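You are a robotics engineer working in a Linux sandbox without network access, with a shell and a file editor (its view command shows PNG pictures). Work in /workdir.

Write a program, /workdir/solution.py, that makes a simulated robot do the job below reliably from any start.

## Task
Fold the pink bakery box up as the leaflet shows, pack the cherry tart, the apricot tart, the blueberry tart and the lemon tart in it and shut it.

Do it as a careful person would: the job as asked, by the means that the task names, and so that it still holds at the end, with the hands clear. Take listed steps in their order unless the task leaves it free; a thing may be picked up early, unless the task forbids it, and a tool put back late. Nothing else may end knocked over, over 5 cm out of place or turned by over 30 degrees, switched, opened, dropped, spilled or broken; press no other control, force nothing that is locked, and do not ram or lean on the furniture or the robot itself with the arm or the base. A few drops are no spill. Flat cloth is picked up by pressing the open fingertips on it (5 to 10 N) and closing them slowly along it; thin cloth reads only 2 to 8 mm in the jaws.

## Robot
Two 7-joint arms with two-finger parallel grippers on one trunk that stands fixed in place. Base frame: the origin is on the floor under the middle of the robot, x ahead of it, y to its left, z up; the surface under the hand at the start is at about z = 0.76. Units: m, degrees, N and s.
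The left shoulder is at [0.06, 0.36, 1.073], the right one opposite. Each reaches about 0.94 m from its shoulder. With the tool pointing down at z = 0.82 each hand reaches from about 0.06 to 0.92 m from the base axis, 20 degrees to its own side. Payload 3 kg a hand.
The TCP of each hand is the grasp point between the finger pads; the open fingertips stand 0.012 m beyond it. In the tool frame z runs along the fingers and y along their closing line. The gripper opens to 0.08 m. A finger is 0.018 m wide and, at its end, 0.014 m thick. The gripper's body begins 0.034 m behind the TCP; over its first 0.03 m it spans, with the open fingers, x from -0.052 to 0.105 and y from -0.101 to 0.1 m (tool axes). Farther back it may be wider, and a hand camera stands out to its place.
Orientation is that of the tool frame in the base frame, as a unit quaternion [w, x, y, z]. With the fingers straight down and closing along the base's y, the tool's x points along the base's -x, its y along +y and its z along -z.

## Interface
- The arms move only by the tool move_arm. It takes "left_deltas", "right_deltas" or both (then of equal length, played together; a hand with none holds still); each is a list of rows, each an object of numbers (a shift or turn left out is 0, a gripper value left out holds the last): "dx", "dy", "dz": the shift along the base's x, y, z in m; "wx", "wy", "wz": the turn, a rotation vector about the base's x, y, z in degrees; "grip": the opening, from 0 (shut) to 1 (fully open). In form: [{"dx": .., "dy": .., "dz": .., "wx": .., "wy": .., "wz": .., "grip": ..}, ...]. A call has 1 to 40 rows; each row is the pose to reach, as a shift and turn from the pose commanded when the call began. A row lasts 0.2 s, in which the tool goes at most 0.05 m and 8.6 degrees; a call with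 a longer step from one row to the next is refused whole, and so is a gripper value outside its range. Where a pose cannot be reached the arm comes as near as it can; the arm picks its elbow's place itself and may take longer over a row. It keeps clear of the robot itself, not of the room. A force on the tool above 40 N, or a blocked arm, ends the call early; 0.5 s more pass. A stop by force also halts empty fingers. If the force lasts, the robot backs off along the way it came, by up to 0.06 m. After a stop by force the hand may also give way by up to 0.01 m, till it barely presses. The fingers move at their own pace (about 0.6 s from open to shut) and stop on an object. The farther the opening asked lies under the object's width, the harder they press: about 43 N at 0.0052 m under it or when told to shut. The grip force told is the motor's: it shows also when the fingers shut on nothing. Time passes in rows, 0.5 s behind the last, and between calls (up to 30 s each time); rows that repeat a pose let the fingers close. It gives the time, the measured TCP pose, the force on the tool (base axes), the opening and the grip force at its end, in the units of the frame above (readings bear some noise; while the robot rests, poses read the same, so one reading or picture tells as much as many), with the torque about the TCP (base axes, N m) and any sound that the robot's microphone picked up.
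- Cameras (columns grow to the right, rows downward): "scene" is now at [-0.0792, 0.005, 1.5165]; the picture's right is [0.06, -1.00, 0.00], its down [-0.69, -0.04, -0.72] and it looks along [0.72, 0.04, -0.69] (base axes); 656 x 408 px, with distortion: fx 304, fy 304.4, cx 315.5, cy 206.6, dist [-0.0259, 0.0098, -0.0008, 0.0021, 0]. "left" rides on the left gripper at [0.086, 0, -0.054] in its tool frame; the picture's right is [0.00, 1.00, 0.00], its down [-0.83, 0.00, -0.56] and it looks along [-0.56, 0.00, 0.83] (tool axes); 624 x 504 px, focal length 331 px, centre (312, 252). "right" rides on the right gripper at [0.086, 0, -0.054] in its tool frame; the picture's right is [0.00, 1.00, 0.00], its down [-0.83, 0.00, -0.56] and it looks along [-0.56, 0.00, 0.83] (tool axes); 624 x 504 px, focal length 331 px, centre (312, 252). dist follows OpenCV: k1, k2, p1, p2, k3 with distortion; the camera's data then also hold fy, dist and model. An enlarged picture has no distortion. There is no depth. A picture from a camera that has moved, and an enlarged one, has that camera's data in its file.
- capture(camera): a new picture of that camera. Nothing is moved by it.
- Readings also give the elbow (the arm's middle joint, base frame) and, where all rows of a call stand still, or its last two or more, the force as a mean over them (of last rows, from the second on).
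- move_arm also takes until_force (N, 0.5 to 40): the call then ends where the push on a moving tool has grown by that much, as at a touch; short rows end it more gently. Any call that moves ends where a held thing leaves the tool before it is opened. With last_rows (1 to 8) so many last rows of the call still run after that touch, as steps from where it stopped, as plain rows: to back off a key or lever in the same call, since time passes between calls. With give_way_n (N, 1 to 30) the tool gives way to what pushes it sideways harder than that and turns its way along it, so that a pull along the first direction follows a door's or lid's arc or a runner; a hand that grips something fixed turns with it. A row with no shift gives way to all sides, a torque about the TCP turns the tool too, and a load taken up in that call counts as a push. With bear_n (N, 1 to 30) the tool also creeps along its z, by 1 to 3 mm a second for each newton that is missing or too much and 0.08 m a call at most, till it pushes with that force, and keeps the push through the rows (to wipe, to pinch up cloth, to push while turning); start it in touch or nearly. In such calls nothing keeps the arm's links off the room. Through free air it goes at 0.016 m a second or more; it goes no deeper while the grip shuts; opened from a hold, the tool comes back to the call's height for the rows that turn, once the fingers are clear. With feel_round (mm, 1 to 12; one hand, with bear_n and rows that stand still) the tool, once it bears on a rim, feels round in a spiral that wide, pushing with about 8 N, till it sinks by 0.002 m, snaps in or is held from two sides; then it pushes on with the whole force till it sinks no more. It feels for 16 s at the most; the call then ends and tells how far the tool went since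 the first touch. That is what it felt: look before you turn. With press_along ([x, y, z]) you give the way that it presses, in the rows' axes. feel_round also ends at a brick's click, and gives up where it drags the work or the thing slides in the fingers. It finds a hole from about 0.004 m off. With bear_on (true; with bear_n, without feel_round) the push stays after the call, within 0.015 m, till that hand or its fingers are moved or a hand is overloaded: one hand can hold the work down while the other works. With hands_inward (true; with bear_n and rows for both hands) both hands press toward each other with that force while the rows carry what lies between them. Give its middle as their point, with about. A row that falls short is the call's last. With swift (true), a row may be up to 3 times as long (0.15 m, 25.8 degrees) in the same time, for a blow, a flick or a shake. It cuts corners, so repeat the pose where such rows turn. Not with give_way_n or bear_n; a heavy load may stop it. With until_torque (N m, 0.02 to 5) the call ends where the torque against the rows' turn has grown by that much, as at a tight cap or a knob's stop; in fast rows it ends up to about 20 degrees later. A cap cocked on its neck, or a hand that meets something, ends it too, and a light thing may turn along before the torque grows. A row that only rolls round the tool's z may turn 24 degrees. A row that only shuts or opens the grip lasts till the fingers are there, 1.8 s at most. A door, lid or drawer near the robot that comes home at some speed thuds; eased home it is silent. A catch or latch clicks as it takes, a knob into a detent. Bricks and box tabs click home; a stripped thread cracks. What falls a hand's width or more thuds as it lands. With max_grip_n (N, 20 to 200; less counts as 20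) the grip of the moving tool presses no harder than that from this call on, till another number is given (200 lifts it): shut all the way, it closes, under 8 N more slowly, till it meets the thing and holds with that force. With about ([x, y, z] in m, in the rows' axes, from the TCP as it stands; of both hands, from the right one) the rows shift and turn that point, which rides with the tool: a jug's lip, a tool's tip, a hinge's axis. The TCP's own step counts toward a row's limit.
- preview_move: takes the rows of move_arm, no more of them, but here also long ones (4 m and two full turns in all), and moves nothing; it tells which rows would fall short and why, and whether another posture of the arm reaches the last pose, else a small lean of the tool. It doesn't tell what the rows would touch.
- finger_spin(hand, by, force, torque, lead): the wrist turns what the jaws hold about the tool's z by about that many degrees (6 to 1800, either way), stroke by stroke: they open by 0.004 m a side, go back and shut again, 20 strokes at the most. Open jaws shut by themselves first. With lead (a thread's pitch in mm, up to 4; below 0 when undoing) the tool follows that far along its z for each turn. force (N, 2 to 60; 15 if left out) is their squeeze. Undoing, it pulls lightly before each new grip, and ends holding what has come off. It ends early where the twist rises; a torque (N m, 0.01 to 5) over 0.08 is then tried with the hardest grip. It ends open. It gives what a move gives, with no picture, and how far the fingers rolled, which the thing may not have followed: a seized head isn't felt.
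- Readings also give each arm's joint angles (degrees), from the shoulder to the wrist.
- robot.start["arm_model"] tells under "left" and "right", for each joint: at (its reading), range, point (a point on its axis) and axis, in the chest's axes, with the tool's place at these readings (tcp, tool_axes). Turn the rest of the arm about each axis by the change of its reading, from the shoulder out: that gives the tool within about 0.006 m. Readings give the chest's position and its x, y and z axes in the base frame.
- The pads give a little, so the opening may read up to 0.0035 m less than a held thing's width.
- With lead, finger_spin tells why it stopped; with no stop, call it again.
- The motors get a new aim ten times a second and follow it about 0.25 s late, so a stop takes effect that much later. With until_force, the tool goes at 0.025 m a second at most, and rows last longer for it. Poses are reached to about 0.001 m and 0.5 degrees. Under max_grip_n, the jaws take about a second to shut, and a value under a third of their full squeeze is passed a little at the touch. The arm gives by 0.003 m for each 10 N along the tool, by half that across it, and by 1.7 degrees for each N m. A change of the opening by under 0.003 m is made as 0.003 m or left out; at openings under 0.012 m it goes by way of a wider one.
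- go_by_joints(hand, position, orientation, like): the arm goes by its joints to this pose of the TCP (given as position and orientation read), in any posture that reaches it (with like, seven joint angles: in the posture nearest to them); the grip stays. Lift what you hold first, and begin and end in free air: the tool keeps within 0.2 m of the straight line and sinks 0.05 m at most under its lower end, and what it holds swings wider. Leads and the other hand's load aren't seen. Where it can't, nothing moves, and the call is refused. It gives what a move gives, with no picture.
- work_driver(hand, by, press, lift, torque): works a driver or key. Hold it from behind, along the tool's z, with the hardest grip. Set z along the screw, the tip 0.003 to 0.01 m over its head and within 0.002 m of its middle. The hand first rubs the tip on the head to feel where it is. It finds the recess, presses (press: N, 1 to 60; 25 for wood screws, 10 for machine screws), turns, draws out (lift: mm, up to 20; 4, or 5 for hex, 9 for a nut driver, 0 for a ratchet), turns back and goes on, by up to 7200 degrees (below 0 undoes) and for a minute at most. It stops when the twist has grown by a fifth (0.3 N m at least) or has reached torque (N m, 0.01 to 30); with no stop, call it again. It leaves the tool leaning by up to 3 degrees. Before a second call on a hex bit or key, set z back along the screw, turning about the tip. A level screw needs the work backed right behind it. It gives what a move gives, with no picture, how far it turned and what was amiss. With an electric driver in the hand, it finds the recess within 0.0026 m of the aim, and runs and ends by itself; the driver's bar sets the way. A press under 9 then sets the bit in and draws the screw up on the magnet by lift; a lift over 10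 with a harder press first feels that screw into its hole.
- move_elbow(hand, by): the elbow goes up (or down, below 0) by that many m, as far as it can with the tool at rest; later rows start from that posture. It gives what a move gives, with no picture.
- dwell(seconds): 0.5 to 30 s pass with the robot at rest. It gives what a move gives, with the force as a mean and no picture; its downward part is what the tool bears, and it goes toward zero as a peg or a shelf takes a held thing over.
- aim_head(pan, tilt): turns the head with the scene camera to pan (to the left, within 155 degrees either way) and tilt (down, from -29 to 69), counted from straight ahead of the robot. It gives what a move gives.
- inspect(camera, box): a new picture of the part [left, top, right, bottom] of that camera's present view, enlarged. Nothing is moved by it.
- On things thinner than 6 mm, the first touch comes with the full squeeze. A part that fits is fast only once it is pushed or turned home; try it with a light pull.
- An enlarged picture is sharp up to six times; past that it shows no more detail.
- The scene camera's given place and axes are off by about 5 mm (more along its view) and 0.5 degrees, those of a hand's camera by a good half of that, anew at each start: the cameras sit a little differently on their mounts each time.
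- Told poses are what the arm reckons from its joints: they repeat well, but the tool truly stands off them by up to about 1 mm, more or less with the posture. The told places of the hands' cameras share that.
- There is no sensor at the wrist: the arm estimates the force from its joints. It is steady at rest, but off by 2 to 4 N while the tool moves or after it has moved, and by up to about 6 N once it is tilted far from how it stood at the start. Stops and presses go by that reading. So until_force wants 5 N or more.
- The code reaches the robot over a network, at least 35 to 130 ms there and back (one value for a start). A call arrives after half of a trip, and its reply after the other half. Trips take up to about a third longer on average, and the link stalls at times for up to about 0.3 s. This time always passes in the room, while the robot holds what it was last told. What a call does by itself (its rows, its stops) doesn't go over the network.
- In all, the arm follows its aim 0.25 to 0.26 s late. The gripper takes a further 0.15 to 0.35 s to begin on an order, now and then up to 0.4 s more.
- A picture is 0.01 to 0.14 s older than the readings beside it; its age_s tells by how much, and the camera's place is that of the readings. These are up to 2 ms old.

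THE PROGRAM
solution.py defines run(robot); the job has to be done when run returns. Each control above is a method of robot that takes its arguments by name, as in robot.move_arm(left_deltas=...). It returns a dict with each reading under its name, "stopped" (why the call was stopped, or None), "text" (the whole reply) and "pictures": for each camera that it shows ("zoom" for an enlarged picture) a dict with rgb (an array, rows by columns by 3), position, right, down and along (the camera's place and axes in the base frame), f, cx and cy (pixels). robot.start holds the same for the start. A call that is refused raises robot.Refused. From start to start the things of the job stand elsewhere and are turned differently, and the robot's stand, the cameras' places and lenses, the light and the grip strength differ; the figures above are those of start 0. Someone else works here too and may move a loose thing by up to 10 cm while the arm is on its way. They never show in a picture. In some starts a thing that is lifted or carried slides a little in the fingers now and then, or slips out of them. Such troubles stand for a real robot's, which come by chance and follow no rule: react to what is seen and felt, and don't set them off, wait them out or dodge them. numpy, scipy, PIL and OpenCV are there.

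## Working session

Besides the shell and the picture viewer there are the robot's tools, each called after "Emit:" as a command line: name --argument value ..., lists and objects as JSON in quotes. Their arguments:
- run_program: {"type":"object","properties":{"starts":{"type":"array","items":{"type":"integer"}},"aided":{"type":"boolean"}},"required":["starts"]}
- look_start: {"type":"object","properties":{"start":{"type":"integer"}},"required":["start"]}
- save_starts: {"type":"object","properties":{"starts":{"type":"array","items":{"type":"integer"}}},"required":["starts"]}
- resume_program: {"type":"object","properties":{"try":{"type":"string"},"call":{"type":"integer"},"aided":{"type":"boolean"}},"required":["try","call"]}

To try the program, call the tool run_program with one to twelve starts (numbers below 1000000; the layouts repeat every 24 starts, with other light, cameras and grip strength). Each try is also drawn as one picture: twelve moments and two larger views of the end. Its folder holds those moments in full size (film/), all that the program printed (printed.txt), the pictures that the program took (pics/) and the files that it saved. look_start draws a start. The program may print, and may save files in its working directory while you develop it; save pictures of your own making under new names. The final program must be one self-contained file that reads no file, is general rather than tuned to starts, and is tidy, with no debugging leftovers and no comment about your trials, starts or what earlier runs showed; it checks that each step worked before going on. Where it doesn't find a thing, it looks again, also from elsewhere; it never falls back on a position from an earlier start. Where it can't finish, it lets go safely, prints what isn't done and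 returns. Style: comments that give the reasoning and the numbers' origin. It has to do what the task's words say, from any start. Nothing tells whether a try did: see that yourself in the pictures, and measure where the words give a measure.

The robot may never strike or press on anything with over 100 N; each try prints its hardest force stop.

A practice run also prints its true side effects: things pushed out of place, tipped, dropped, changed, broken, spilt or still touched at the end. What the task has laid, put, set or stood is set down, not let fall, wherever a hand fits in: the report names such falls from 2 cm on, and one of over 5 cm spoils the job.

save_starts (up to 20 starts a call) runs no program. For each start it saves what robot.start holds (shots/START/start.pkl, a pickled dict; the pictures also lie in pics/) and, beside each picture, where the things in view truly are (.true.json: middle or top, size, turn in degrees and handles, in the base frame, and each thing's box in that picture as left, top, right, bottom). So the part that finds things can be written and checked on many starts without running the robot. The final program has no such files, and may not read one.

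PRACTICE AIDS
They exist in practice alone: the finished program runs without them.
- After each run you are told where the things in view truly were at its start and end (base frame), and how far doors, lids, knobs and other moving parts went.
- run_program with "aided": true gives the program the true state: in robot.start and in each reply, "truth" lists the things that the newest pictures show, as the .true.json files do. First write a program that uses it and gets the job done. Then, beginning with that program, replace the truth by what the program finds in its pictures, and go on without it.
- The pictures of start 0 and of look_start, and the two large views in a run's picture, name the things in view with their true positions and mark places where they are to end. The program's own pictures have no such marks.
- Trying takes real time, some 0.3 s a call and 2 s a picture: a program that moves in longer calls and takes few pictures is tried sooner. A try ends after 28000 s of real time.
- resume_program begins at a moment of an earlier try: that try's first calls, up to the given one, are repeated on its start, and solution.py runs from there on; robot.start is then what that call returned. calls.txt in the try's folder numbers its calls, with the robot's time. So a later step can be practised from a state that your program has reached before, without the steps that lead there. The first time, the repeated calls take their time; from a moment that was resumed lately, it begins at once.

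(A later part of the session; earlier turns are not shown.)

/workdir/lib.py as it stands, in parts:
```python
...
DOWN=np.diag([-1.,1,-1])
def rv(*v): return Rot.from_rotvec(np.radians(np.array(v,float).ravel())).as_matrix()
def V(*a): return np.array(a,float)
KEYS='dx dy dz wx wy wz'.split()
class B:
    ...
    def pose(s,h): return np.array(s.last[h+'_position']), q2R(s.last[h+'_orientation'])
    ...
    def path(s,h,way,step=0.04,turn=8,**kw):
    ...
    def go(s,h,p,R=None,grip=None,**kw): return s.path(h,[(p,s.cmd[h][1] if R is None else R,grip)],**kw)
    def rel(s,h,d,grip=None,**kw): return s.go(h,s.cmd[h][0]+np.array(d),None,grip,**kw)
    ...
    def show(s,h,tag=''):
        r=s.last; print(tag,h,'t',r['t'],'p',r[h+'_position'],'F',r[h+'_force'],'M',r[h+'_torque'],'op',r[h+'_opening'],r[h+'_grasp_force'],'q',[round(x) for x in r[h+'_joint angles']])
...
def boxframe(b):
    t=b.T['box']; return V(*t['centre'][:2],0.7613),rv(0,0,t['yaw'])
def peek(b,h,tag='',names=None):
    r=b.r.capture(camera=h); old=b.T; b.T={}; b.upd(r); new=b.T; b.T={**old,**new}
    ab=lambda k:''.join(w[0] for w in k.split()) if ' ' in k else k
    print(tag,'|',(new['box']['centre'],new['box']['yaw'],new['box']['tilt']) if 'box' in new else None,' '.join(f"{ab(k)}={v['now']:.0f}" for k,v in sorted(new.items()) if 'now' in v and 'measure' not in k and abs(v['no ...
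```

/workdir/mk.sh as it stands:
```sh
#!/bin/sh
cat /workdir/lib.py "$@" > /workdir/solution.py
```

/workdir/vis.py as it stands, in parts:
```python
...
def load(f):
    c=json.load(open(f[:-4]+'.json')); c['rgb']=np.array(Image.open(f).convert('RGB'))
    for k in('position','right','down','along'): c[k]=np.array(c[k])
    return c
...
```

View /workdir/pics/a.png

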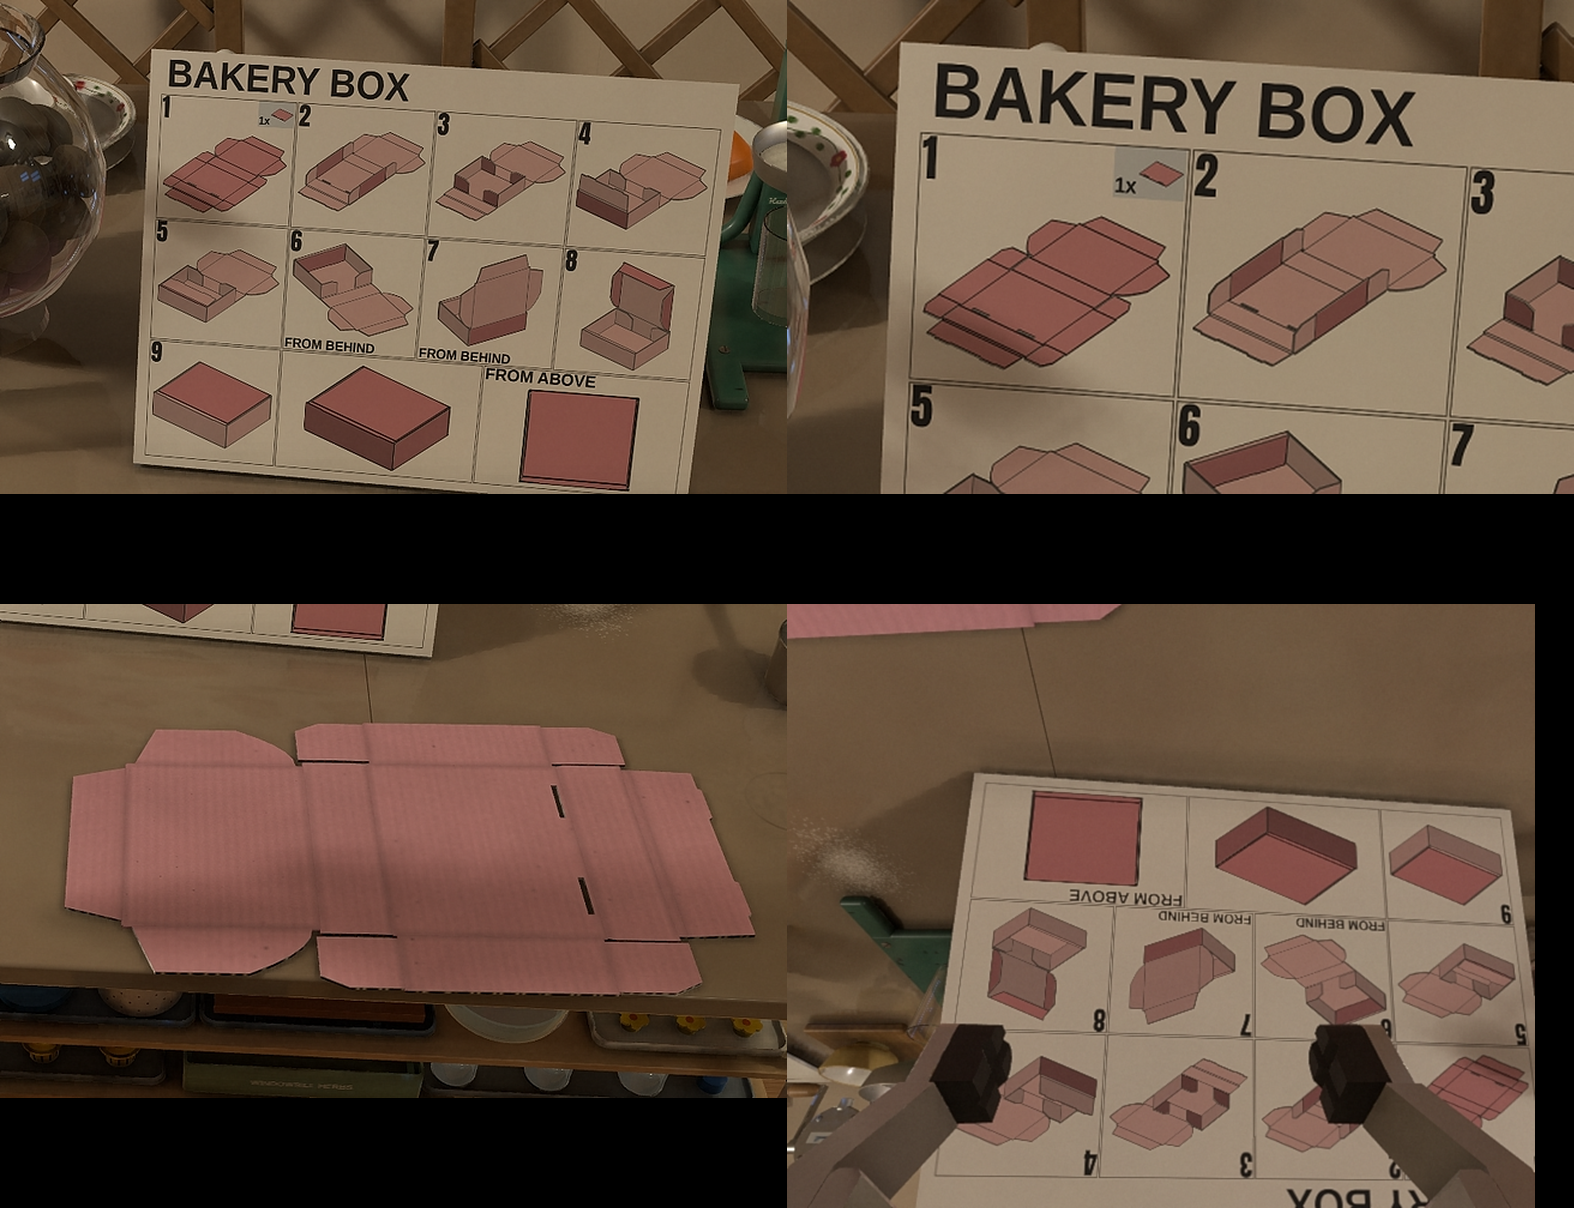

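View /workdir/pics/b.png

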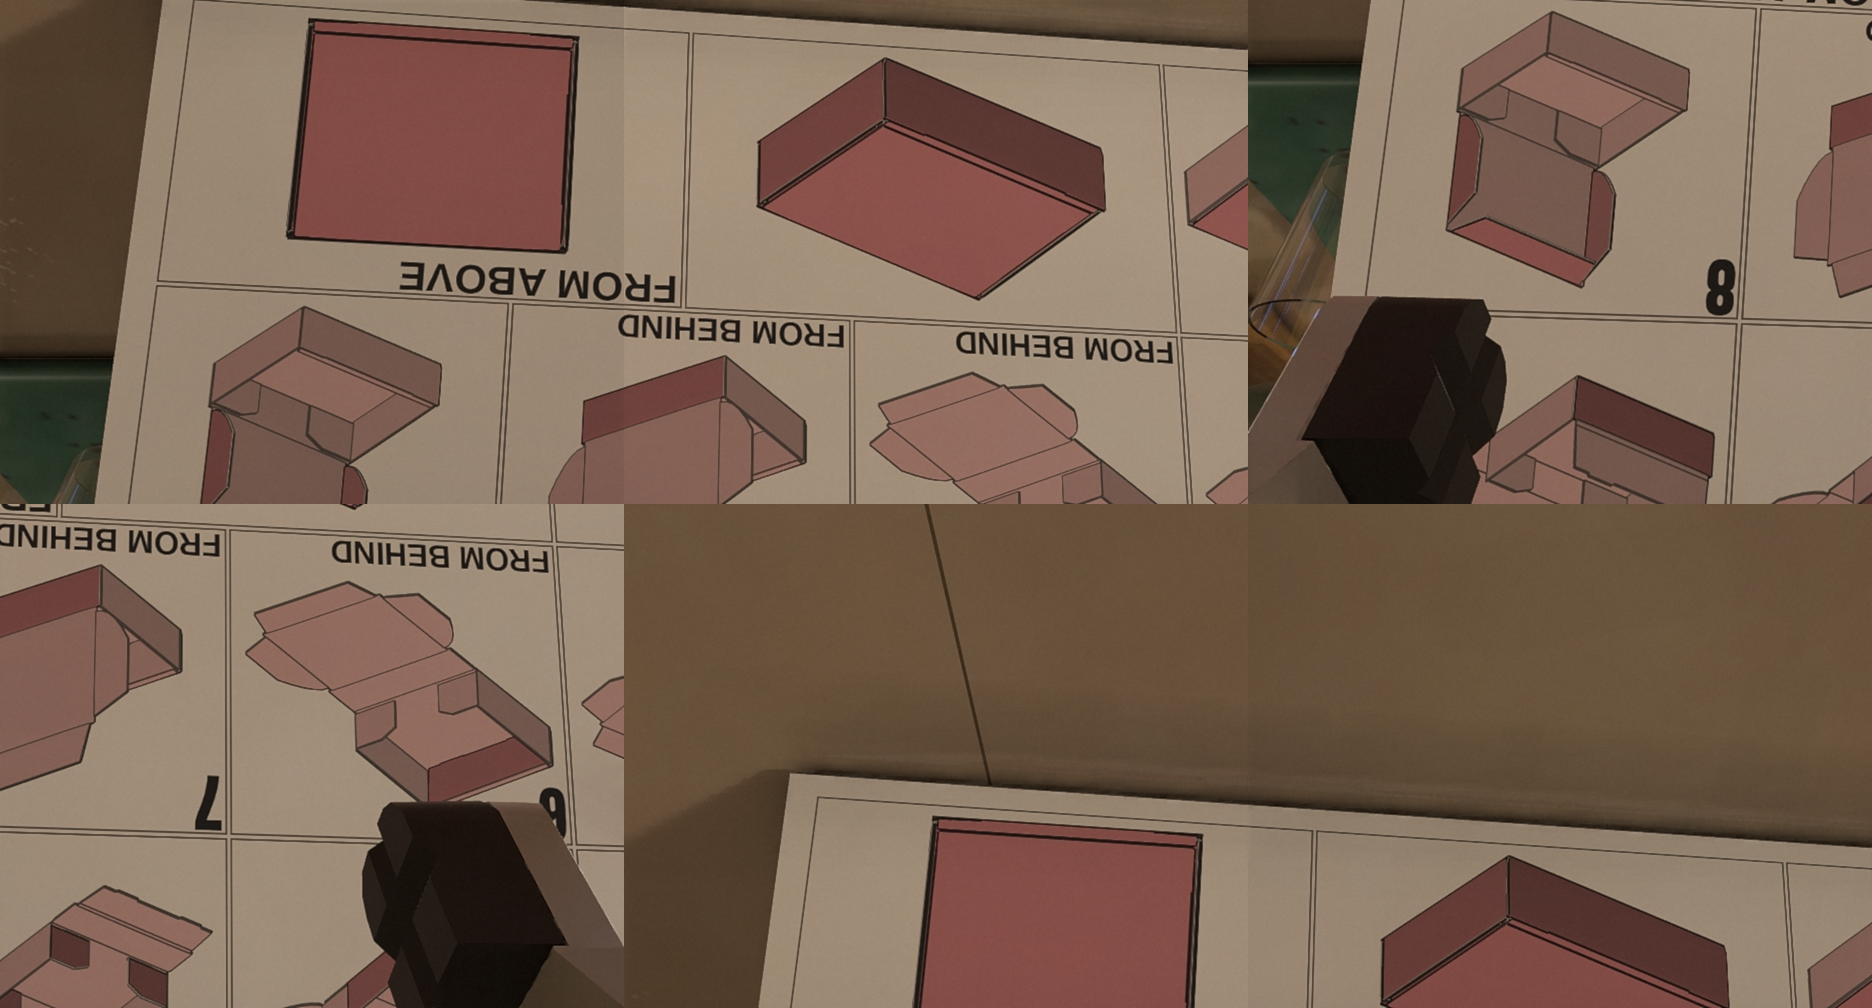

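```bash
cd /workdir; cat > t.py <<'E'
import json,glob,numpy as np
for s in range(24):
    T={}
    for f in glob.glob(f'shots/{s}/pics/*.true.json'):
        for t in json.load(open(f))['things']: T[t['name']]=t
    b=T['pink bakery box']; tr=T.get('tin tart tray')
    a=np.radians(tr['yaw']); c=np.array(tr['centre'][:2]); R=np.array([[np.cos(a),-np.sin(a)],[np.sin(a),np.cos(a)]])
    P=c+(np.array([[1,1],[1,-1],[-1,1],[-1,-1]])*[.095,.0725])@R.T
    oth=[(k,v['centre'][:2]) for k,v in T.items() if 'pink' not in k and 'tart' not in k and 'button' not in k and 'centre' in v]
    print(s,b['centre'][:2],b['yaw'],'| tray',tr['centre'][:2],tr['yaw'],'x',P[:,0].min().round(2),P[:,0].max().round(2),'ymin',P[:,1].min().round(2),'at x',P[P[:,1].argmin(),0].round(2),oth)
E
python3 t.py
```

```text
0 [0.686, -0.222] 2.0 | tray [0.695, 0.313] -85.0 x 0.61 0.78 ymin 0.21 at x 0.63 [('laser measure', [0.675, 0.5])]
1 [0.744, -0.37] 25.0 | tray [0.673, 0.189] 23.0 x 0.56 0.79 ymin 0.09 at x 0.61 [('laser measure', [0.675, 0.35])]Traceback (most recent call last):
  File "/workdir/t.py", line 7, in <module>
    a=np.radians(tr['yaw']); c=np.array(tr['centre'][:2]); R=np.array([[np.cos(a),-np.sin(a)],[np.sin(a),np.cos(a)]])
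                 ~~^^^^^^^
TypeError: 'NoneType' object is not subscriptable
```

View /workdir/pics/m1.png

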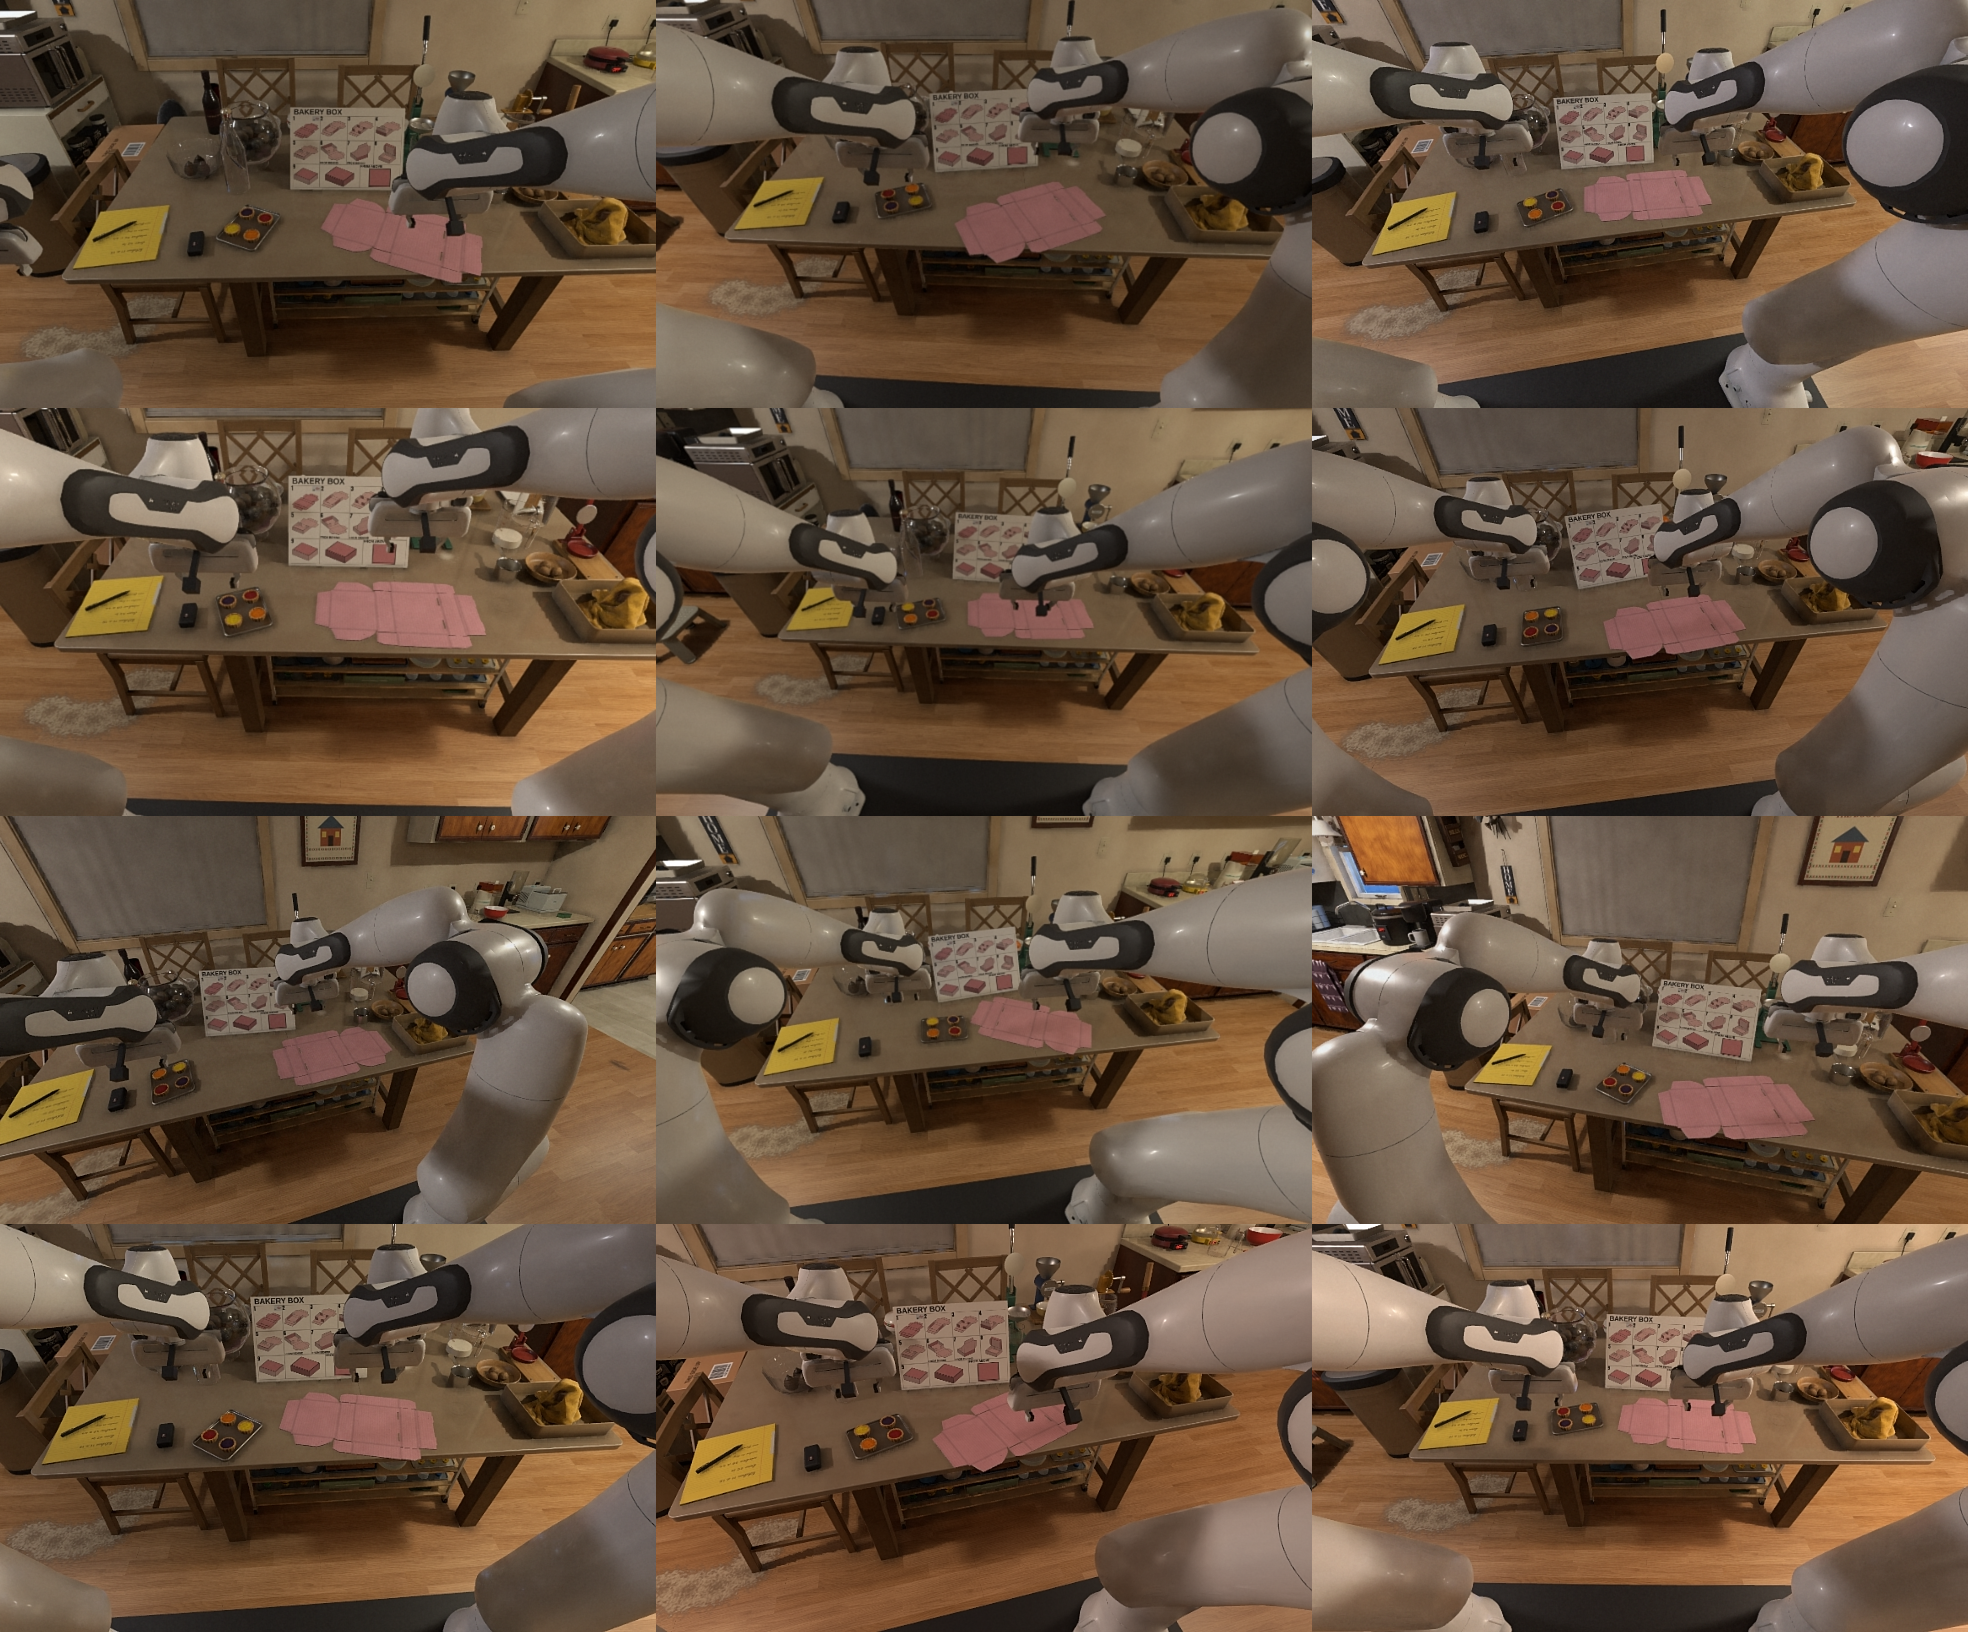

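```bash
cd /workdir; cat > t.py <<'E'
import json,glob,numpy as np
for s in range(24):
    T={}
    for f in glob.glob(f'shots/{s}/pics/*.true.json'):
        for t in json.load(open(f))['things']: T[t['name']]=t
    b=T['pink bakery box']; tr=T.get('tin tart tray')
    if tr is None: print(s,b['centre'][:2],b['yaw'],[(k,v['centre'][:2]) for k,v in T.items() if 'tart' in k]); continue
    a=np.radians(tr['yaw']); c=np.array(tr['centre'][:2]); R=np.array([[np.cos(a),-np.sin(a)],[np.sin(a),np.cos(a)]])
    P=c+(np.array([[1,1],[1,-1],[-1,1],[-1,-1]])*[.095,.0725])@R.T
    oth=[(k,v['centre'][:2]) for k,v in T.items() if 'pink' not in k and 'tart' not in k and 'button' not in k and 'centre' in v]
    print(s,b['centre'][:2],b['yaw'],'| tray',tr['centre'][:2],tr['yaw'],'x',P[:,0].min().round(2),P[:,0].max().round(2),'ymin',P[:,1].min().round(2),'at x',P[P[:,1].argmin(),0].round(2),[o[1] for o in oth])
E
python3 t.py
```

```text
0 [0.686, -0.222] 2.0 | tray [0.695, 0.313] -85.0 x 0.61 0.78 ymin 0.21 at x 0.63 [[0.675, 0.5]]
1 [0.744, -0.37] 25.0 | tray [0.673, 0.189] 23.0 x 0.56 0.79 ymin 0.09 at x 0.61 [[0.675, 0.35]]
2 [0.714, -0.237] 1.0 [('cherry tart', [0.808, 0.327]), ('apricot tart', [0.783, 0.243]), ('blueberry tart', [0.739, 0.347]), ('lemon tart', [0.714, 0.263])]
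3 [0.725, -0.224] 4.0 | tray [0.774, 0.35] -19.0 x 0.66 0.89 ymin 0.25 at x 0.84 [[0.725, 0.5]]
4 [0.727, -0.277] 2.0 | tray [0.664, 0.19] 6.0 x 0.56 0.77 ymin 0.11 at x 0.58 [[0.675, 0.4]]
5 [0.709, -0.225] 16.0 | tray [0.694, 0.294] -16.0 x 0.58 0.81 ymin 0.2 at x 0.77 [[0.675, 0.45]]
6 [0.716, -0.209] -4.0 | tray [0.728, 0.271] 107.0 x 0.63 0.83 ymin 0.16 at x 0.69 []
7 [0.735, -0.255] -163.0 | tray [0.791, 0.283] -98.0 x 0.71 0.88 ymin 0.18 at x 0.85 []
8 [0.704, -0.306] -177.0 | tray [0.699, 0.092] 167.0 x 0.59 0.81 ymin -0.0 at x 0.78 []
9 [0.726, -0.352] 4.0 | tray [0.813, 0.149] 75.0 x 0.72 0.91 ymin 0.04 at x 0.86 [[0.725, 0.35]]
10 [0.747, -0.36] -3.0 | tray [0.742, 0.142] 164.0 x 0.63 0.85 ymin 0.05 at x 0.81 [[0.725, 0.35]]
11 [0.696, -0.325] 22.0 | tray [0.745, 0.176] -42.0 x 0.63 0.86 ymin 0.06 at x 0.77 [[0.675, 0.35]]
12 [0.689, -0.357] -23.0 [('cherry tart', [0.782, 0.143]), ('apricot tart', [0.702, 0.18]), ('blueberry tart', [0.812, 0.209]), ('lemon tart', [0.732, 0.245])]
13 [0.71, -0.214] 24.0 [('cherry tart', [0.771, 0.355]), ('apricot tart', [0.804, 0.274]), ('blueberry tart', [0.704, 0.329]), ('lemon tart', [0.737, 0.247])]
14 [0.733, -0.29] -3.0 | tray [0.725, 0.176] 110.0 x 0.62 0.83 ymin 0.06 at x 0.69 [[0.675, 0.4]]
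15 [0.713, -0.301] -3.0 | tray [0.706, 0.239] -158.0 x 0.59 0.82 ymin 0.14 at x 0.65 [[0.675, 0.4]]
16 [0.729, -0.274] 2.0 | tray [0.705, 0.235] 109.0 x 0.61 0.8 ymin 0.12 at x 0.67 [[0.675, 0.4]]
17 [0.719, -0.326] 6.0 | tray [0.761, 0.219] 6.0 x 0.66 0.86 ymin 0.14 at x 0.67 [[0.725, 0.4]]
18 [0.712, -0.257] -178.0 [('cherry tart', [0.673, 0.352]), ('apricot tart', [0.759, 0.373]), ('blueberry tart', [0.691, 0.282]), ('lemon tart', [0.776, 0.303])]
19 [0.768, -0.326] 153.0 | tray [0.746, -0.008] 90.0 x 0.67 0.82 ymin -0.1 at x 0.67 [[0.675, 0.3], [0.985, 0.215]]
20 [0.748, -0.23] 16.0 | tray [0.761, 0.222] -21.0 x 0.65 0.88 ymin 0.12 at x 0.82 [[0.725, 0.45]]
21 [0.694, -0.276] -13.0 | tray [0.675, 0.205] -34.0 x 0.56 0.79 ymin 0.09 at x 0.71 [[0.675, 0.4]]
22 [0.715, -0.387] 19.0 | tray [0.733, 0.099] 106.0 x 0.64 0.83 ymin -0.01 at x 0.69 [[0.675, 0.3]]
23 [0.729, -0.275] -6.0 [('cherry tart', [0.775, 0.257]), ('apricot tart', [0.798, 0.172]), ('blueberry tart', [0.705, 0.239]), ('lemon tart', [0.728, 0.154])]
```

```bash
cd /workdir; python3 -c "
import pickle
s=pickle.load(open('shots/0/start.pkl','rb'))
print(s['arm_model']['right']['range'], s['arm_model']['left']['range'])
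"
cat > ex/e10.py <<'E'
def run(robot):
    b=B(robot); C,Rb=boxframe(b)
    b.go('right',C+V(0,0.0,0.03),Rb@DOWN,0)
    b.rel('right',[0,0,-0.03],until_force=6); b.rel('right',[0,0,-0.005]); b.show('right','press')
    b.rel('right',[-0.0,0.09,0],step=0.01)
    b.rel('right',[0,0,0.08]); peek(b,'right','dragged'); C,Rb=boxframe(b)
    W=lambda u,v,w:C+Rb@V(u,v,w)
    RR=Rb@rv(0,0,90)@DOWN
    b.go('right',W(0.17,-0.05,0.08),RR,0)
    RL=Rb@rv(-25,0,0)@rv(0,0,-90)@DOWN
    b.path('left',[(W(-0.055,0.2,0.2),RL,1),(W(-0.055,0.055,0.03),RL)]); b.show('left')
    b.rel('left',[0,0,-0.03],until_force=6); b.show('left','touch')
    b.rel('left',[0,0,-0.002],bear_n=25,bear_on=True,press_along=[0,0,-1]); b.show('left','hold')
    L=0.051; o=Rb[:,0]; H=W(0.0915,-0.05,0)
    b.go('right',H+o*(L+0.0135+0.006)+V(0,0,0.02)); b.rel('right',[0,0,-0.02],until_force=5); b.show('right','table')
    b.rel('right',[0,0,0.0005]); b.show('right','off')
    b.rel('right',-o*0.012,until_force=6); b.show('right','edge'); print((b.pose('right')[0]-H)@o)
    for k in range(6):
        b.rel('right',[0,0,0.006],step=0.001,bear_n=10,press_along=list(-o)); b.show('right',k); print((b.pose('right')[0]-H)@o); peek(b,'right')
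E
./mk.sh ex/e10.py
```

```text
[[-164.0, 164.0], [-99.0, 99.0], [-164.0, 164.0], [6.0, 174.0], [-164.0, 164.0], [-33.0, 179.0], [-209.0, 119.0]] [[-164.0, 164.0], [-99.0, 99.0], [-164.0, 164.0], [6.0, 174.0], [-164.0, 164.0], [-33.0, 179.0], [-209.0, 119.0]]
```

Emit:
run_program --starts '[0]' --aided true

```text
start 0: the program ran to its end; ended at 36 s after 26 calls; force stops 0; side effects: bakery box is still touched; bakery box left side is still touched; picture: runs/014_start0/film.png
truly, at the start (base frame, m): pink bakery box middle [0.686, -0.222, 0.761], turned 2.0 degrees; cherry tart middle [0.727, 0.36, 0.774], turned -85.0 degrees; pink bakery box inside top [0.686, -0.22, 0.763], turned 2.0 degrees; apricot tart middle [0.734, 0.272, 0.774], turned -62.0 degrees; blueberry tart middle [0.655, 0.354, 0.774], turned -39.0 degrees; lemon tart middle [0.662, 0.267, 0.774], turned -16.0 degrees; measure button middle [0.657, 0.497, 0.789], slid to -0.0 (shut 0.0, open 0.003); tin tart tray middle [0.695, 0.313, 0.766], turned -85.0 degrees; laser measure middle [0.675, 0.5, 0.773], turned 8.0 degrees; pink bakery box left back ear middle [0.566, -0.124, 0.761], turned to 0.0 degrees (shut 90.0, open 0.0); pink bakery box left side middle [0.569, -0.226, 0.761], turned to -0.0 degrees (shut 90.0, open 0.0); pink bakery box left lid wing middle [0.573, -0.023, 0.761], turned to 0.0 degrees (shut 90.0, open 0.0); pink bakery box back wall middle [0.683, -0.12, 0.761], turned to -0.0 degrees (shut 90.0, open 0.0); pink bakery box lid middle [0.679, -0.023, 0.761], turned to 0.0 degrees (shut 90.0, open 0.0); pink bakery box left front ear middle [0.573, -0.329, 0.761], turned to -0.0 degrees (shut 90.0, open 0.0); pink bakery box lid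 flap middle [0.676, 0.07, 0.761], turned to 0.0 degrees (shut 90.0, open 0.0)
truly, at the end (base frame, m): pink bakery box middle [0.69, -0.139, 0.761], turned 2.0 degrees; cherry tart middle [0.727, 0.36, 0.774], turned -85.0 degrees; pink bakery box inside top [0.69, -0.137, 0.763], turned 2.0 degrees; apricot tart middle [0.734, 0.272, 0.774], turned -62.0 degrees; blueberry tart middle [0.655, 0.354, 0.774], turned -39.0 degrees; lemon tart middle [0.662, 0.267, 0.774], turned -16.0 degrees; pink bakery box back wall middle [0.686, -0.037, 0.762], turned to 0.0 degrees (shut 90.0, open 0.0); pink bakery box left back ear middle [0.569, -0.042, 0.762], turned to 0.0 degrees (shut 90.0, open 0.0); pink bakery box left side middle [0.573, -0.143, 0.761], turned to -0.0 degrees (shut 90.0, open 0.0); pink bakery box right side middle [0.807, -0.134, 0.762], turned to 0.0 degrees (shut 90.0, open 0.0); pink bakery box right front ear middle [0.811, -0.237, 0.762], turned to 0.0 degrees (shut 90.0, open 0.0); pink bakery box front wall middle [0.694, -0.241, 0.762], turned to -0.0 degrees (shut 90.0, open 0.0); pink bakery box wall top middle [0.695, -0.27, 0.762], turned to 0.0 degrees (shut 90.0, open 0.0); pink bakery box lid middle [0.682, 0.06, 0.762], turned to -0.0 degrees (shut 90.0, open 0.0); pink bakery box left lid wing middle [0.576, 0.059, 0.762], turned to 0.0 degrees (shut 90.0, open 0.0); pink bakery box inner wall middle [0.696, -0.298, 0.762], turned to -0.0 degrees (shut 90.0, open 0.0)
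truly, parts that move: measure button slides from 0 (shut) to 3 (open) mm: -0 at the start, -0 to -0 on the way, -0 at the end; pink bakery box left back ear turns from 90 (shut) to 0 (open) degrees: 0 at the start, 0 to 0 on the way, 0 at the end; pink bakery box left side turns from 90 (shut) to 0 (open) degrees: -0 at the start, -0 to -0 on the way, -0 at the end; pink bakery box left lid wing turns from 90 (shut) to 0 (open) degrees: 0 at the start, 0 to 0 on the way, 0 at the end; pink bakery box back wall turns from 90 (shut) to 0 (open) degrees: -0 at the start, -0 to -0 on the way, 0 at the end; pink bakery box lid turns from 90 (shut) to 0 (open) degrees: 0 at the start, 0 to 0 on the way, -0 at the end; pink bakery box left front ear turns from 90 (shut) to 0 (open) degrees: -0 at the start, -0 to -0 on the way, 0 at the end; pink bakery box lid flap turns from 90 (shut) to 0 (open) degrees: 0 at the start, 0 to 0 on the way, 0 at the end
press right t 5.1 p [0.6867, -0.222, 0.7744] F [-1.9, -0.4, 13.4] M [-0.18, -0.12, -0.01] op 0.0 31.1 q [12, 42, 0, 105, -1, 34, 11]
dragged | ([0.688, -0.138, 0.762], 2.0, 0) 
   >> ['right hand out of reach, approached as far as the arm can: row 12 (row 12: the arm is stretched; short by 0.014 m and 7.0 degrees)']
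 left t 16.5 p [0.631, -0.0852, 0.7916] F [0.1, -1.1, 0.1] M [0.0, -0.17, -0.55] op 0.0799 0.0 q [22, 50, 16, 94, 20, 25, -74]
touch left t 18.1 p [0.6312, -0.0848, 0.7777] F [-0.8, -2.6, 0.8] M [0.45, -0.26, -0.25] op 0.0799 0.2 q [22, 51, 17, 94, 20, 24, -74]
hold left t 18.9 p [0.6314, -0.0852, 0.7774] F [-5.2, 0.0, 14.6] M [0.49, -0.11, -0.21] op 0.0799 0.0 q [22, 51, 17, 93, 20, 24, -74]
   >> ['right hand out of reach, approached as far as the arm can: row 1 (row 1: the arm is stretched; short by 0.011 m and 0.0 degrees)']
table right t 21.5 p [0.8431, -0.1795, 0.8016] F [0.4, -0.5, 3.2] M [-0.01, -0.15, -0.08] op 0.0 30.9 q [11, 80, 8, 27, -7, 73, -71]
off right t 22.5 p [0.8437, -0.1794, 0.802] F [0.4, -1.1, 2.8] M [-0.05, 0.0, -0.06] op 0.0 31.4 q [11, 80, 8, 27, -7, 73, -71]
edge right t 23.8 p [0.8328, -0.1802, 0.8024] F [1.2, 0.8, 2.8] M [-0.18, -0.02, -0.09] op 0.0 30.9 q [12, 70, 2, 46, -2, 64, -72]
0.051739032991519524
0 right t 25.6 p [0.8234, -0.1802, 0.8081] F [2.7, 0.8, 2.0] M [-0.09, 0.14, -0.04] op 0.0 31.1 q [12, 65, 2, 54, -2, 61, -71]
0.04234475921754006
 | ([0.69, -0.139, 0.761], 2.0, 0) 
1 right t 27.5 p [0.8169, -0.1803, 0.8142] F [0.8, 1.9, 3.5] M [-0.26, -0.01, -0.09] op 0.0 30.9 q [12, 62, 2, 58, -2, 59, -71]
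0.035845228892245624
 | ([0.69, -0.139, 0.761], 2.0, 0) 
2 right t 29.5 p [0.8038, -0.1809, 0.8198] F [1.6, -0.1, 2.8] M [0.02, 0.15, -0.13] op 0.0 31.1 q [12, 58, 2, 66, -2, 56, -71]
0.02273226936027397
 | ([0.69, -0.139, 0.761], 2.0, 0) 
3 right t 31.5 p [0.7955, -0.181, 0.8261] F [0.7, -0.2, 1.7] M [0.09, 0.01, -0.07] op 0.0 30.8 q [12, 56, 2, 69, -2, 55, -71]
0.01443383554634525
 | ([0.69, -0.139, 0.761], 2.0, 0) 
4 right t 33.5 p [0.7867, -0.1816, 0.8319] F [2.7, 1.1, 2.5] M [-0.09, 0.16, -0.18] op 0.0 31.0 q [12, 53, 2, 73, -2, 54, -71]
0.005618256570555677
 | ([0.69, -0.139, 0.761], 2.0, 0) 
5 right t 35.5 p [0.7796, -0.1818, 0.8382] F [3.3, 0.3, 1.5] M [-0.09, 0.23, -0.27] op 0.0 30.7 q [12, 51, 2, 76, -2, 53, -70]
-0.0014843982006203982
 | ([0.69, -0.139, 0.761], 2.0, 0)
```

```bash
cd /workdir; sed -i 's/b.rel(.right.,\[-0.0,0.09,0\],step=0.01)/b.rel("right",[-0.07,0.03,0],step=0.01)/' ex/e10.py; ./mk.sh ex/e10.py
```

```text
(no output)
```

Emit:
run_program --starts '[0]' --aided true

```text
start 0: the program ran to its end; ended at 35 s after 26 calls; force stops 0; side effects: bakery box is still touched; bakery box right side is still touched; bakery box left side is still touched; picture: runs/015_start0/film.png
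truly, at the start (base frame, m): pink bakery box middle [0.686, -0.222, 0.761], turned 2.0 degrees; cherry tart middle [0.727, 0.36, 0.774], turned -85.0 degrees; pink bakery box inside top [0.686, -0.22, 0.763], turned 2.0 degrees; apricot tart middle [0.734, 0.272, 0.774], turned -62.0 degrees; blueberry tart middle [0.655, 0.354, 0.774], turned -39.0 degrees; lemon tart middle [0.662, 0.267, 0.774], turned -16.0 degrees; measure button middle [0.657, 0.497, 0.789], slid to -0.0 (shut 0.0, open 0.003); tin tart tray middle [0.695, 0.313, 0.766], turned -85.0 degrees; laser measure middle [0.675, 0.5, 0.773], turned 8.0 degrees; pink bakery box left back ear middle [0.566, -0.124, 0.761], turned to 0.0 degrees (shut 90.0, open 0.0); pink bakery box left side middle [0.569, -0.226, 0.761], turned to -0.0 degrees (shut 90.0, open 0.0); pink bakery box left lid wing middle [0.573, -0.023, 0.761], turned to 0.0 degrees (shut 90.0, open 0.0); pink bakery box back wall middle [0.683, -0.12, 0.761], turned to -0.0 degrees (shut 90.0, open 0.0); pink bakery box lid middle [0.679, -0.023, 0.761], turned to 0.0 degrees (shut 90.0, open 0.0); pink bakery box left front ear middle [0.573, -0.329, 0.761], turned to -0.0 degrees (shut 90.0, open 0.0); pink bakery box lid flap middle [0.676, 0.07, 0.761], turned to 0.0 degrees (shut 90.0, open 0.0)
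truly, at the end (base frame, m): pink bakery box middle [0.622, -0.197, 0.761], turned -3.0 degrees; cherry tart middle [0.727, 0.36, 0.774], turned -85.0 degrees; pink bakery box inside top [0.622, -0.195, 0.763], turned -3.0 degrees; apricot tart middle [0.734, 0.272, 0.774], turned -62.0 degrees; blueberry tart middle [0.655, 0.354, 0.774], turned -39.0 degrees; lemon tart middle [0.662, 0.267, 0.774], turned -16.0 degrees; pink bakery box right side middle [0.731, -0.202, 0.78], turned to 46.4 degrees (shut 90.0, open 0.0); pink bakery box right front ear middle [0.726, -0.304, 0.78], turned to 0.0 degrees (shut 90.0, open 0.0); pink bakery box back wall middle [0.627, -0.095, 0.761], turned to 0.0 degrees (shut 90.0, open 0.0); pink bakery box left back ear middle [0.51, -0.09, 0.76], turned to 0.0 degrees (shut 90.0, open 0.0); pink bakery box left side middle [0.505, -0.191, 0.76], turned to -4.0 degrees (shut 90.0, open 0.0); pink bakery box right back ear middle [0.736, -0.1, 0.78], turned to 0.0 degrees (shut 90.0, open 0.0); pink bakery box lid middle [0.632, 0.002, 0.762], turned to -0.0 degrees (shut 90.0, open 0.0); pink bakery box left lid wing middle [0.525, 0.01, 0.761], turned to 0.0 degrees (shut 90.0, open 0.0); pink bakery box front wall middle [0.617, -0.299, 0.762], turned to 0.0 degrees (shut 90.0, open 0.0); pink bakery box wall top middle [0.616, -0.328, 0.762], turned to 0.0 degrees (shut 90.0, open 0.0)
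truly, parts that move: measure button slides from 0 (shut) to 3 (open) mm: -0 at the start, -0 to -0 on the way, -0 at the end; pink bakery box left back ear turns from 90 (shut) to 0 (open) degrees: 0 at the start, 0 to 0 on the way, 0 at the end; pink bakery box left side turns from 90 (shut) to 0 (open) degrees: -0 at the start, -4 to -0 on the way, -4 at the end; pink bakery box left lid wing turns from 90 (shut) to 0 (open) degrees: 0 at the start, 0 to 0 on the way, 0 at the end; pink bakery box back wall turns from 90 (shut) to 0 (open) degrees: -0 at the start, -0 to -0 on the way, 0 at the end; pink bakery box lid turns from 90 (shut) to 0 (open) degrees: 0 at the start, 0 to 0 on the way, -0 at the end; pink bakery box left front ear turns from 90 (shut) to 0 (open) degrees: -0 at the start, -0 to -0 on the way, 0 at the end; pink bakery box lid flap turns from 90 (shut) to 0 (open) degrees: 0 at the start, 0 to 0 on the way, 0 at the end
press right t 5.1 p [0.6866, -0.222, 0.7744] F [-1.4, -0.1, 12.9] M [-0.13, -0.03, 0.08] op 0.0 33.2 q [12, 42, 0, 105, -1, 33, 11]
dragged | ([0.622, -0.194, 0.762], -2.0, 0) 
 left t 15.8 p [0.5685, -0.137, 0.7916] F [-0.4, 0.3, -0.1] M [-0.15, 0.01, -0.34] op 0.0799 0.0 q [27, 48, 17, 98, 20, 21, -72]
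touch left t 17.4 p [0.5689, -0.1373, 0.7777] F [-0.8, -0.8, 0.5] M [0.0, -0.45, -0.38] op 0.0799 0.1 q [27, 50, 18, 98, 20, 20, -72]
hold left t 18.2 p [0.5693, -0.1378, 0.7773] F [-5.4, 2.2, 15.1] M [0.17, -0.33, -0.36] op 0.0799 0.2 q [27, 50, 18, 97, 20, 20, -72]
table right t 21.0 p [0.7815, -0.2493, 0.7717] F [0.5, 1.1, 6.2] M [-0.19, -0.13, -0.04] op 0.0 33.1 q [-1, 57, 13, 77, -15, 48, -72]
off right t 21.8 p [0.7819, -0.2489, 0.772] F [0.5, 1.4, 4.3] M [-0.19, -0.16, -0.06] op 0.0 33.5 q [-1, 57, 13, 77, -15, 48, -72]
edge right t 23.1 p [0.7765, -0.249, 0.7717] F [0.7, 1.3, 2.2] M [-0.14, -0.04, -0.06] op 0.0 33.6 q [-1, 56, 13, 79, -15, 47, -71]
0.06482535509308786
0 right t 24.9 p [0.7737, -0.2501, 0.7784] F [7.8, -0.7, 1.1] M [-0.12, -0.08, -0.19] op 0.0 33.2 q [-2, 54, 13, 81, -15, 46, -71]
0.062065450223807224
 | ([0.622, -0.197, 0.761], -3.0, 0) ls=-4 rs=9
1 right t 26.9 p [0.7718, -0.2508, 0.7846] F [8.8, -2.7, -0.9] M [-0.07, -0.2, -0.26] op 0.0 33.2 q [-2, 53, 13, 82, -15, 46, -71]
0.06019103730016269
 | ([0.622, -0.197, 0.762], -3.0, 0) ls=-4 rs=15
2 right t 28.9 p [0.7701, -0.2506, 0.7904] F [6.5, -1.6, -0.1] M [-0.21, -0.16, -0.2] op 0.0 33.3 q [-2, 52, 14, 83, -15, 47, -71]
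0.05848509299488969
 | ([0.622, -0.197, 0.761], -3.0, 0) ls=-4 rs=23
3 right t 30.8 p [0.7671, -0.2506, 0.7969] F [6.5, 0.2, 0.2] M [-0.25, -0.11, -0.26] op 0.0 33.0 q [-2, 51, 14, 84, -15, 47, -71]
0.055486920513832395
 | ([0.622, -0.197, 0.761], -3.0, 0) ls=-4 rs=31
4 right t 32.8 p [0.7641, -0.2501, 0.8021] F [6.3, 0.8, 0.1] M [-0.28, -0.01, -0.15] op 0.0 32.8 q [-2, 50, 14, 85, -15, 47, -71]
0.05247129828442385
 | ([0.622, -0.197, 0.761], -3.0, 0) ls=-4 rs=38
5 right t 34.8 p [0.7596, -0.2498, 0.8078] F [5.1, -0.3, 1.2] M [-0.15, 0.05, -0.26] op 0.0 33.3 q [-2, 49, 14, 86, -15, 47, -71]
0.047963569713827224
 | ([0.622, -0.197, 0.761], -3.0, 0) ls=-4 rs=46
```

```bash
cd /workdir; cat >> lib.py <<'E'
def prev(b,h,way):
    p0,R0=b.cmd[h]; rows=[dict(zip(KEYS,map(float,np.r_[w[0]-p0,np.degrees(Rot.from_matrix(w[1]@R0.T).as_rotvec())]))) for w in way]
    return b.r.preview_move(**{h+'_deltas':rows})
Z=V(0,0,1)
E
cat > ex/e11.py <<'E'
def run(robot):
    b=B(robot); peek(b,'right'); C,Rb=boxframe(b)
    W=lambda u,v,w:C+Rb@V(u,v,w)
    L=0.051; o=Rb[:,0]; H=W(0.0915,-0.05,0); RR=b.cmd['right'][1]
    def Q(t):
        a=np.radians(t); d=np.cos(a)*o+np.sin(a)*Z; n=np.sin(a)*o-np.cos(a)*Z
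        if t<=90: K=H+L*d+0.0015*n-Z*np.interp(t,[45,90],[0.002,0.009])
        else: K=H+0.042*d+0.0015*n
        return K+0.0135*o+0.012*Z,RR
    print(b.cmd['right'][0]-Q(46)[0])
    t0=46
    for A in(70,90,120,140,160,170,178):
        b.path('right',[Q(t) for t in np.linspace(t0,A,6)[1:]]); t0=A; print(A,b.last['right_force'],b.last['left_force'],end=' '); peek(b,'right')
    b.path('right',[Q(t) for t in np.linspace(178,75,14)]); peek(b,'right','free')
    b.rel('right',[0.02,0,0.05])
    for u in(0.15,0.05,-0.05,-0.15):
        r=prev(b,'right',[(W(u,v,0.07),RR) for v in np.arange(-0.1,0.1,0.01)]); print(u,r['text'][:420])
    print({k:v for k,v in r.items() if k!='text'})
E
./mk.sh ex/e11.py
```

```text
(no output)
```

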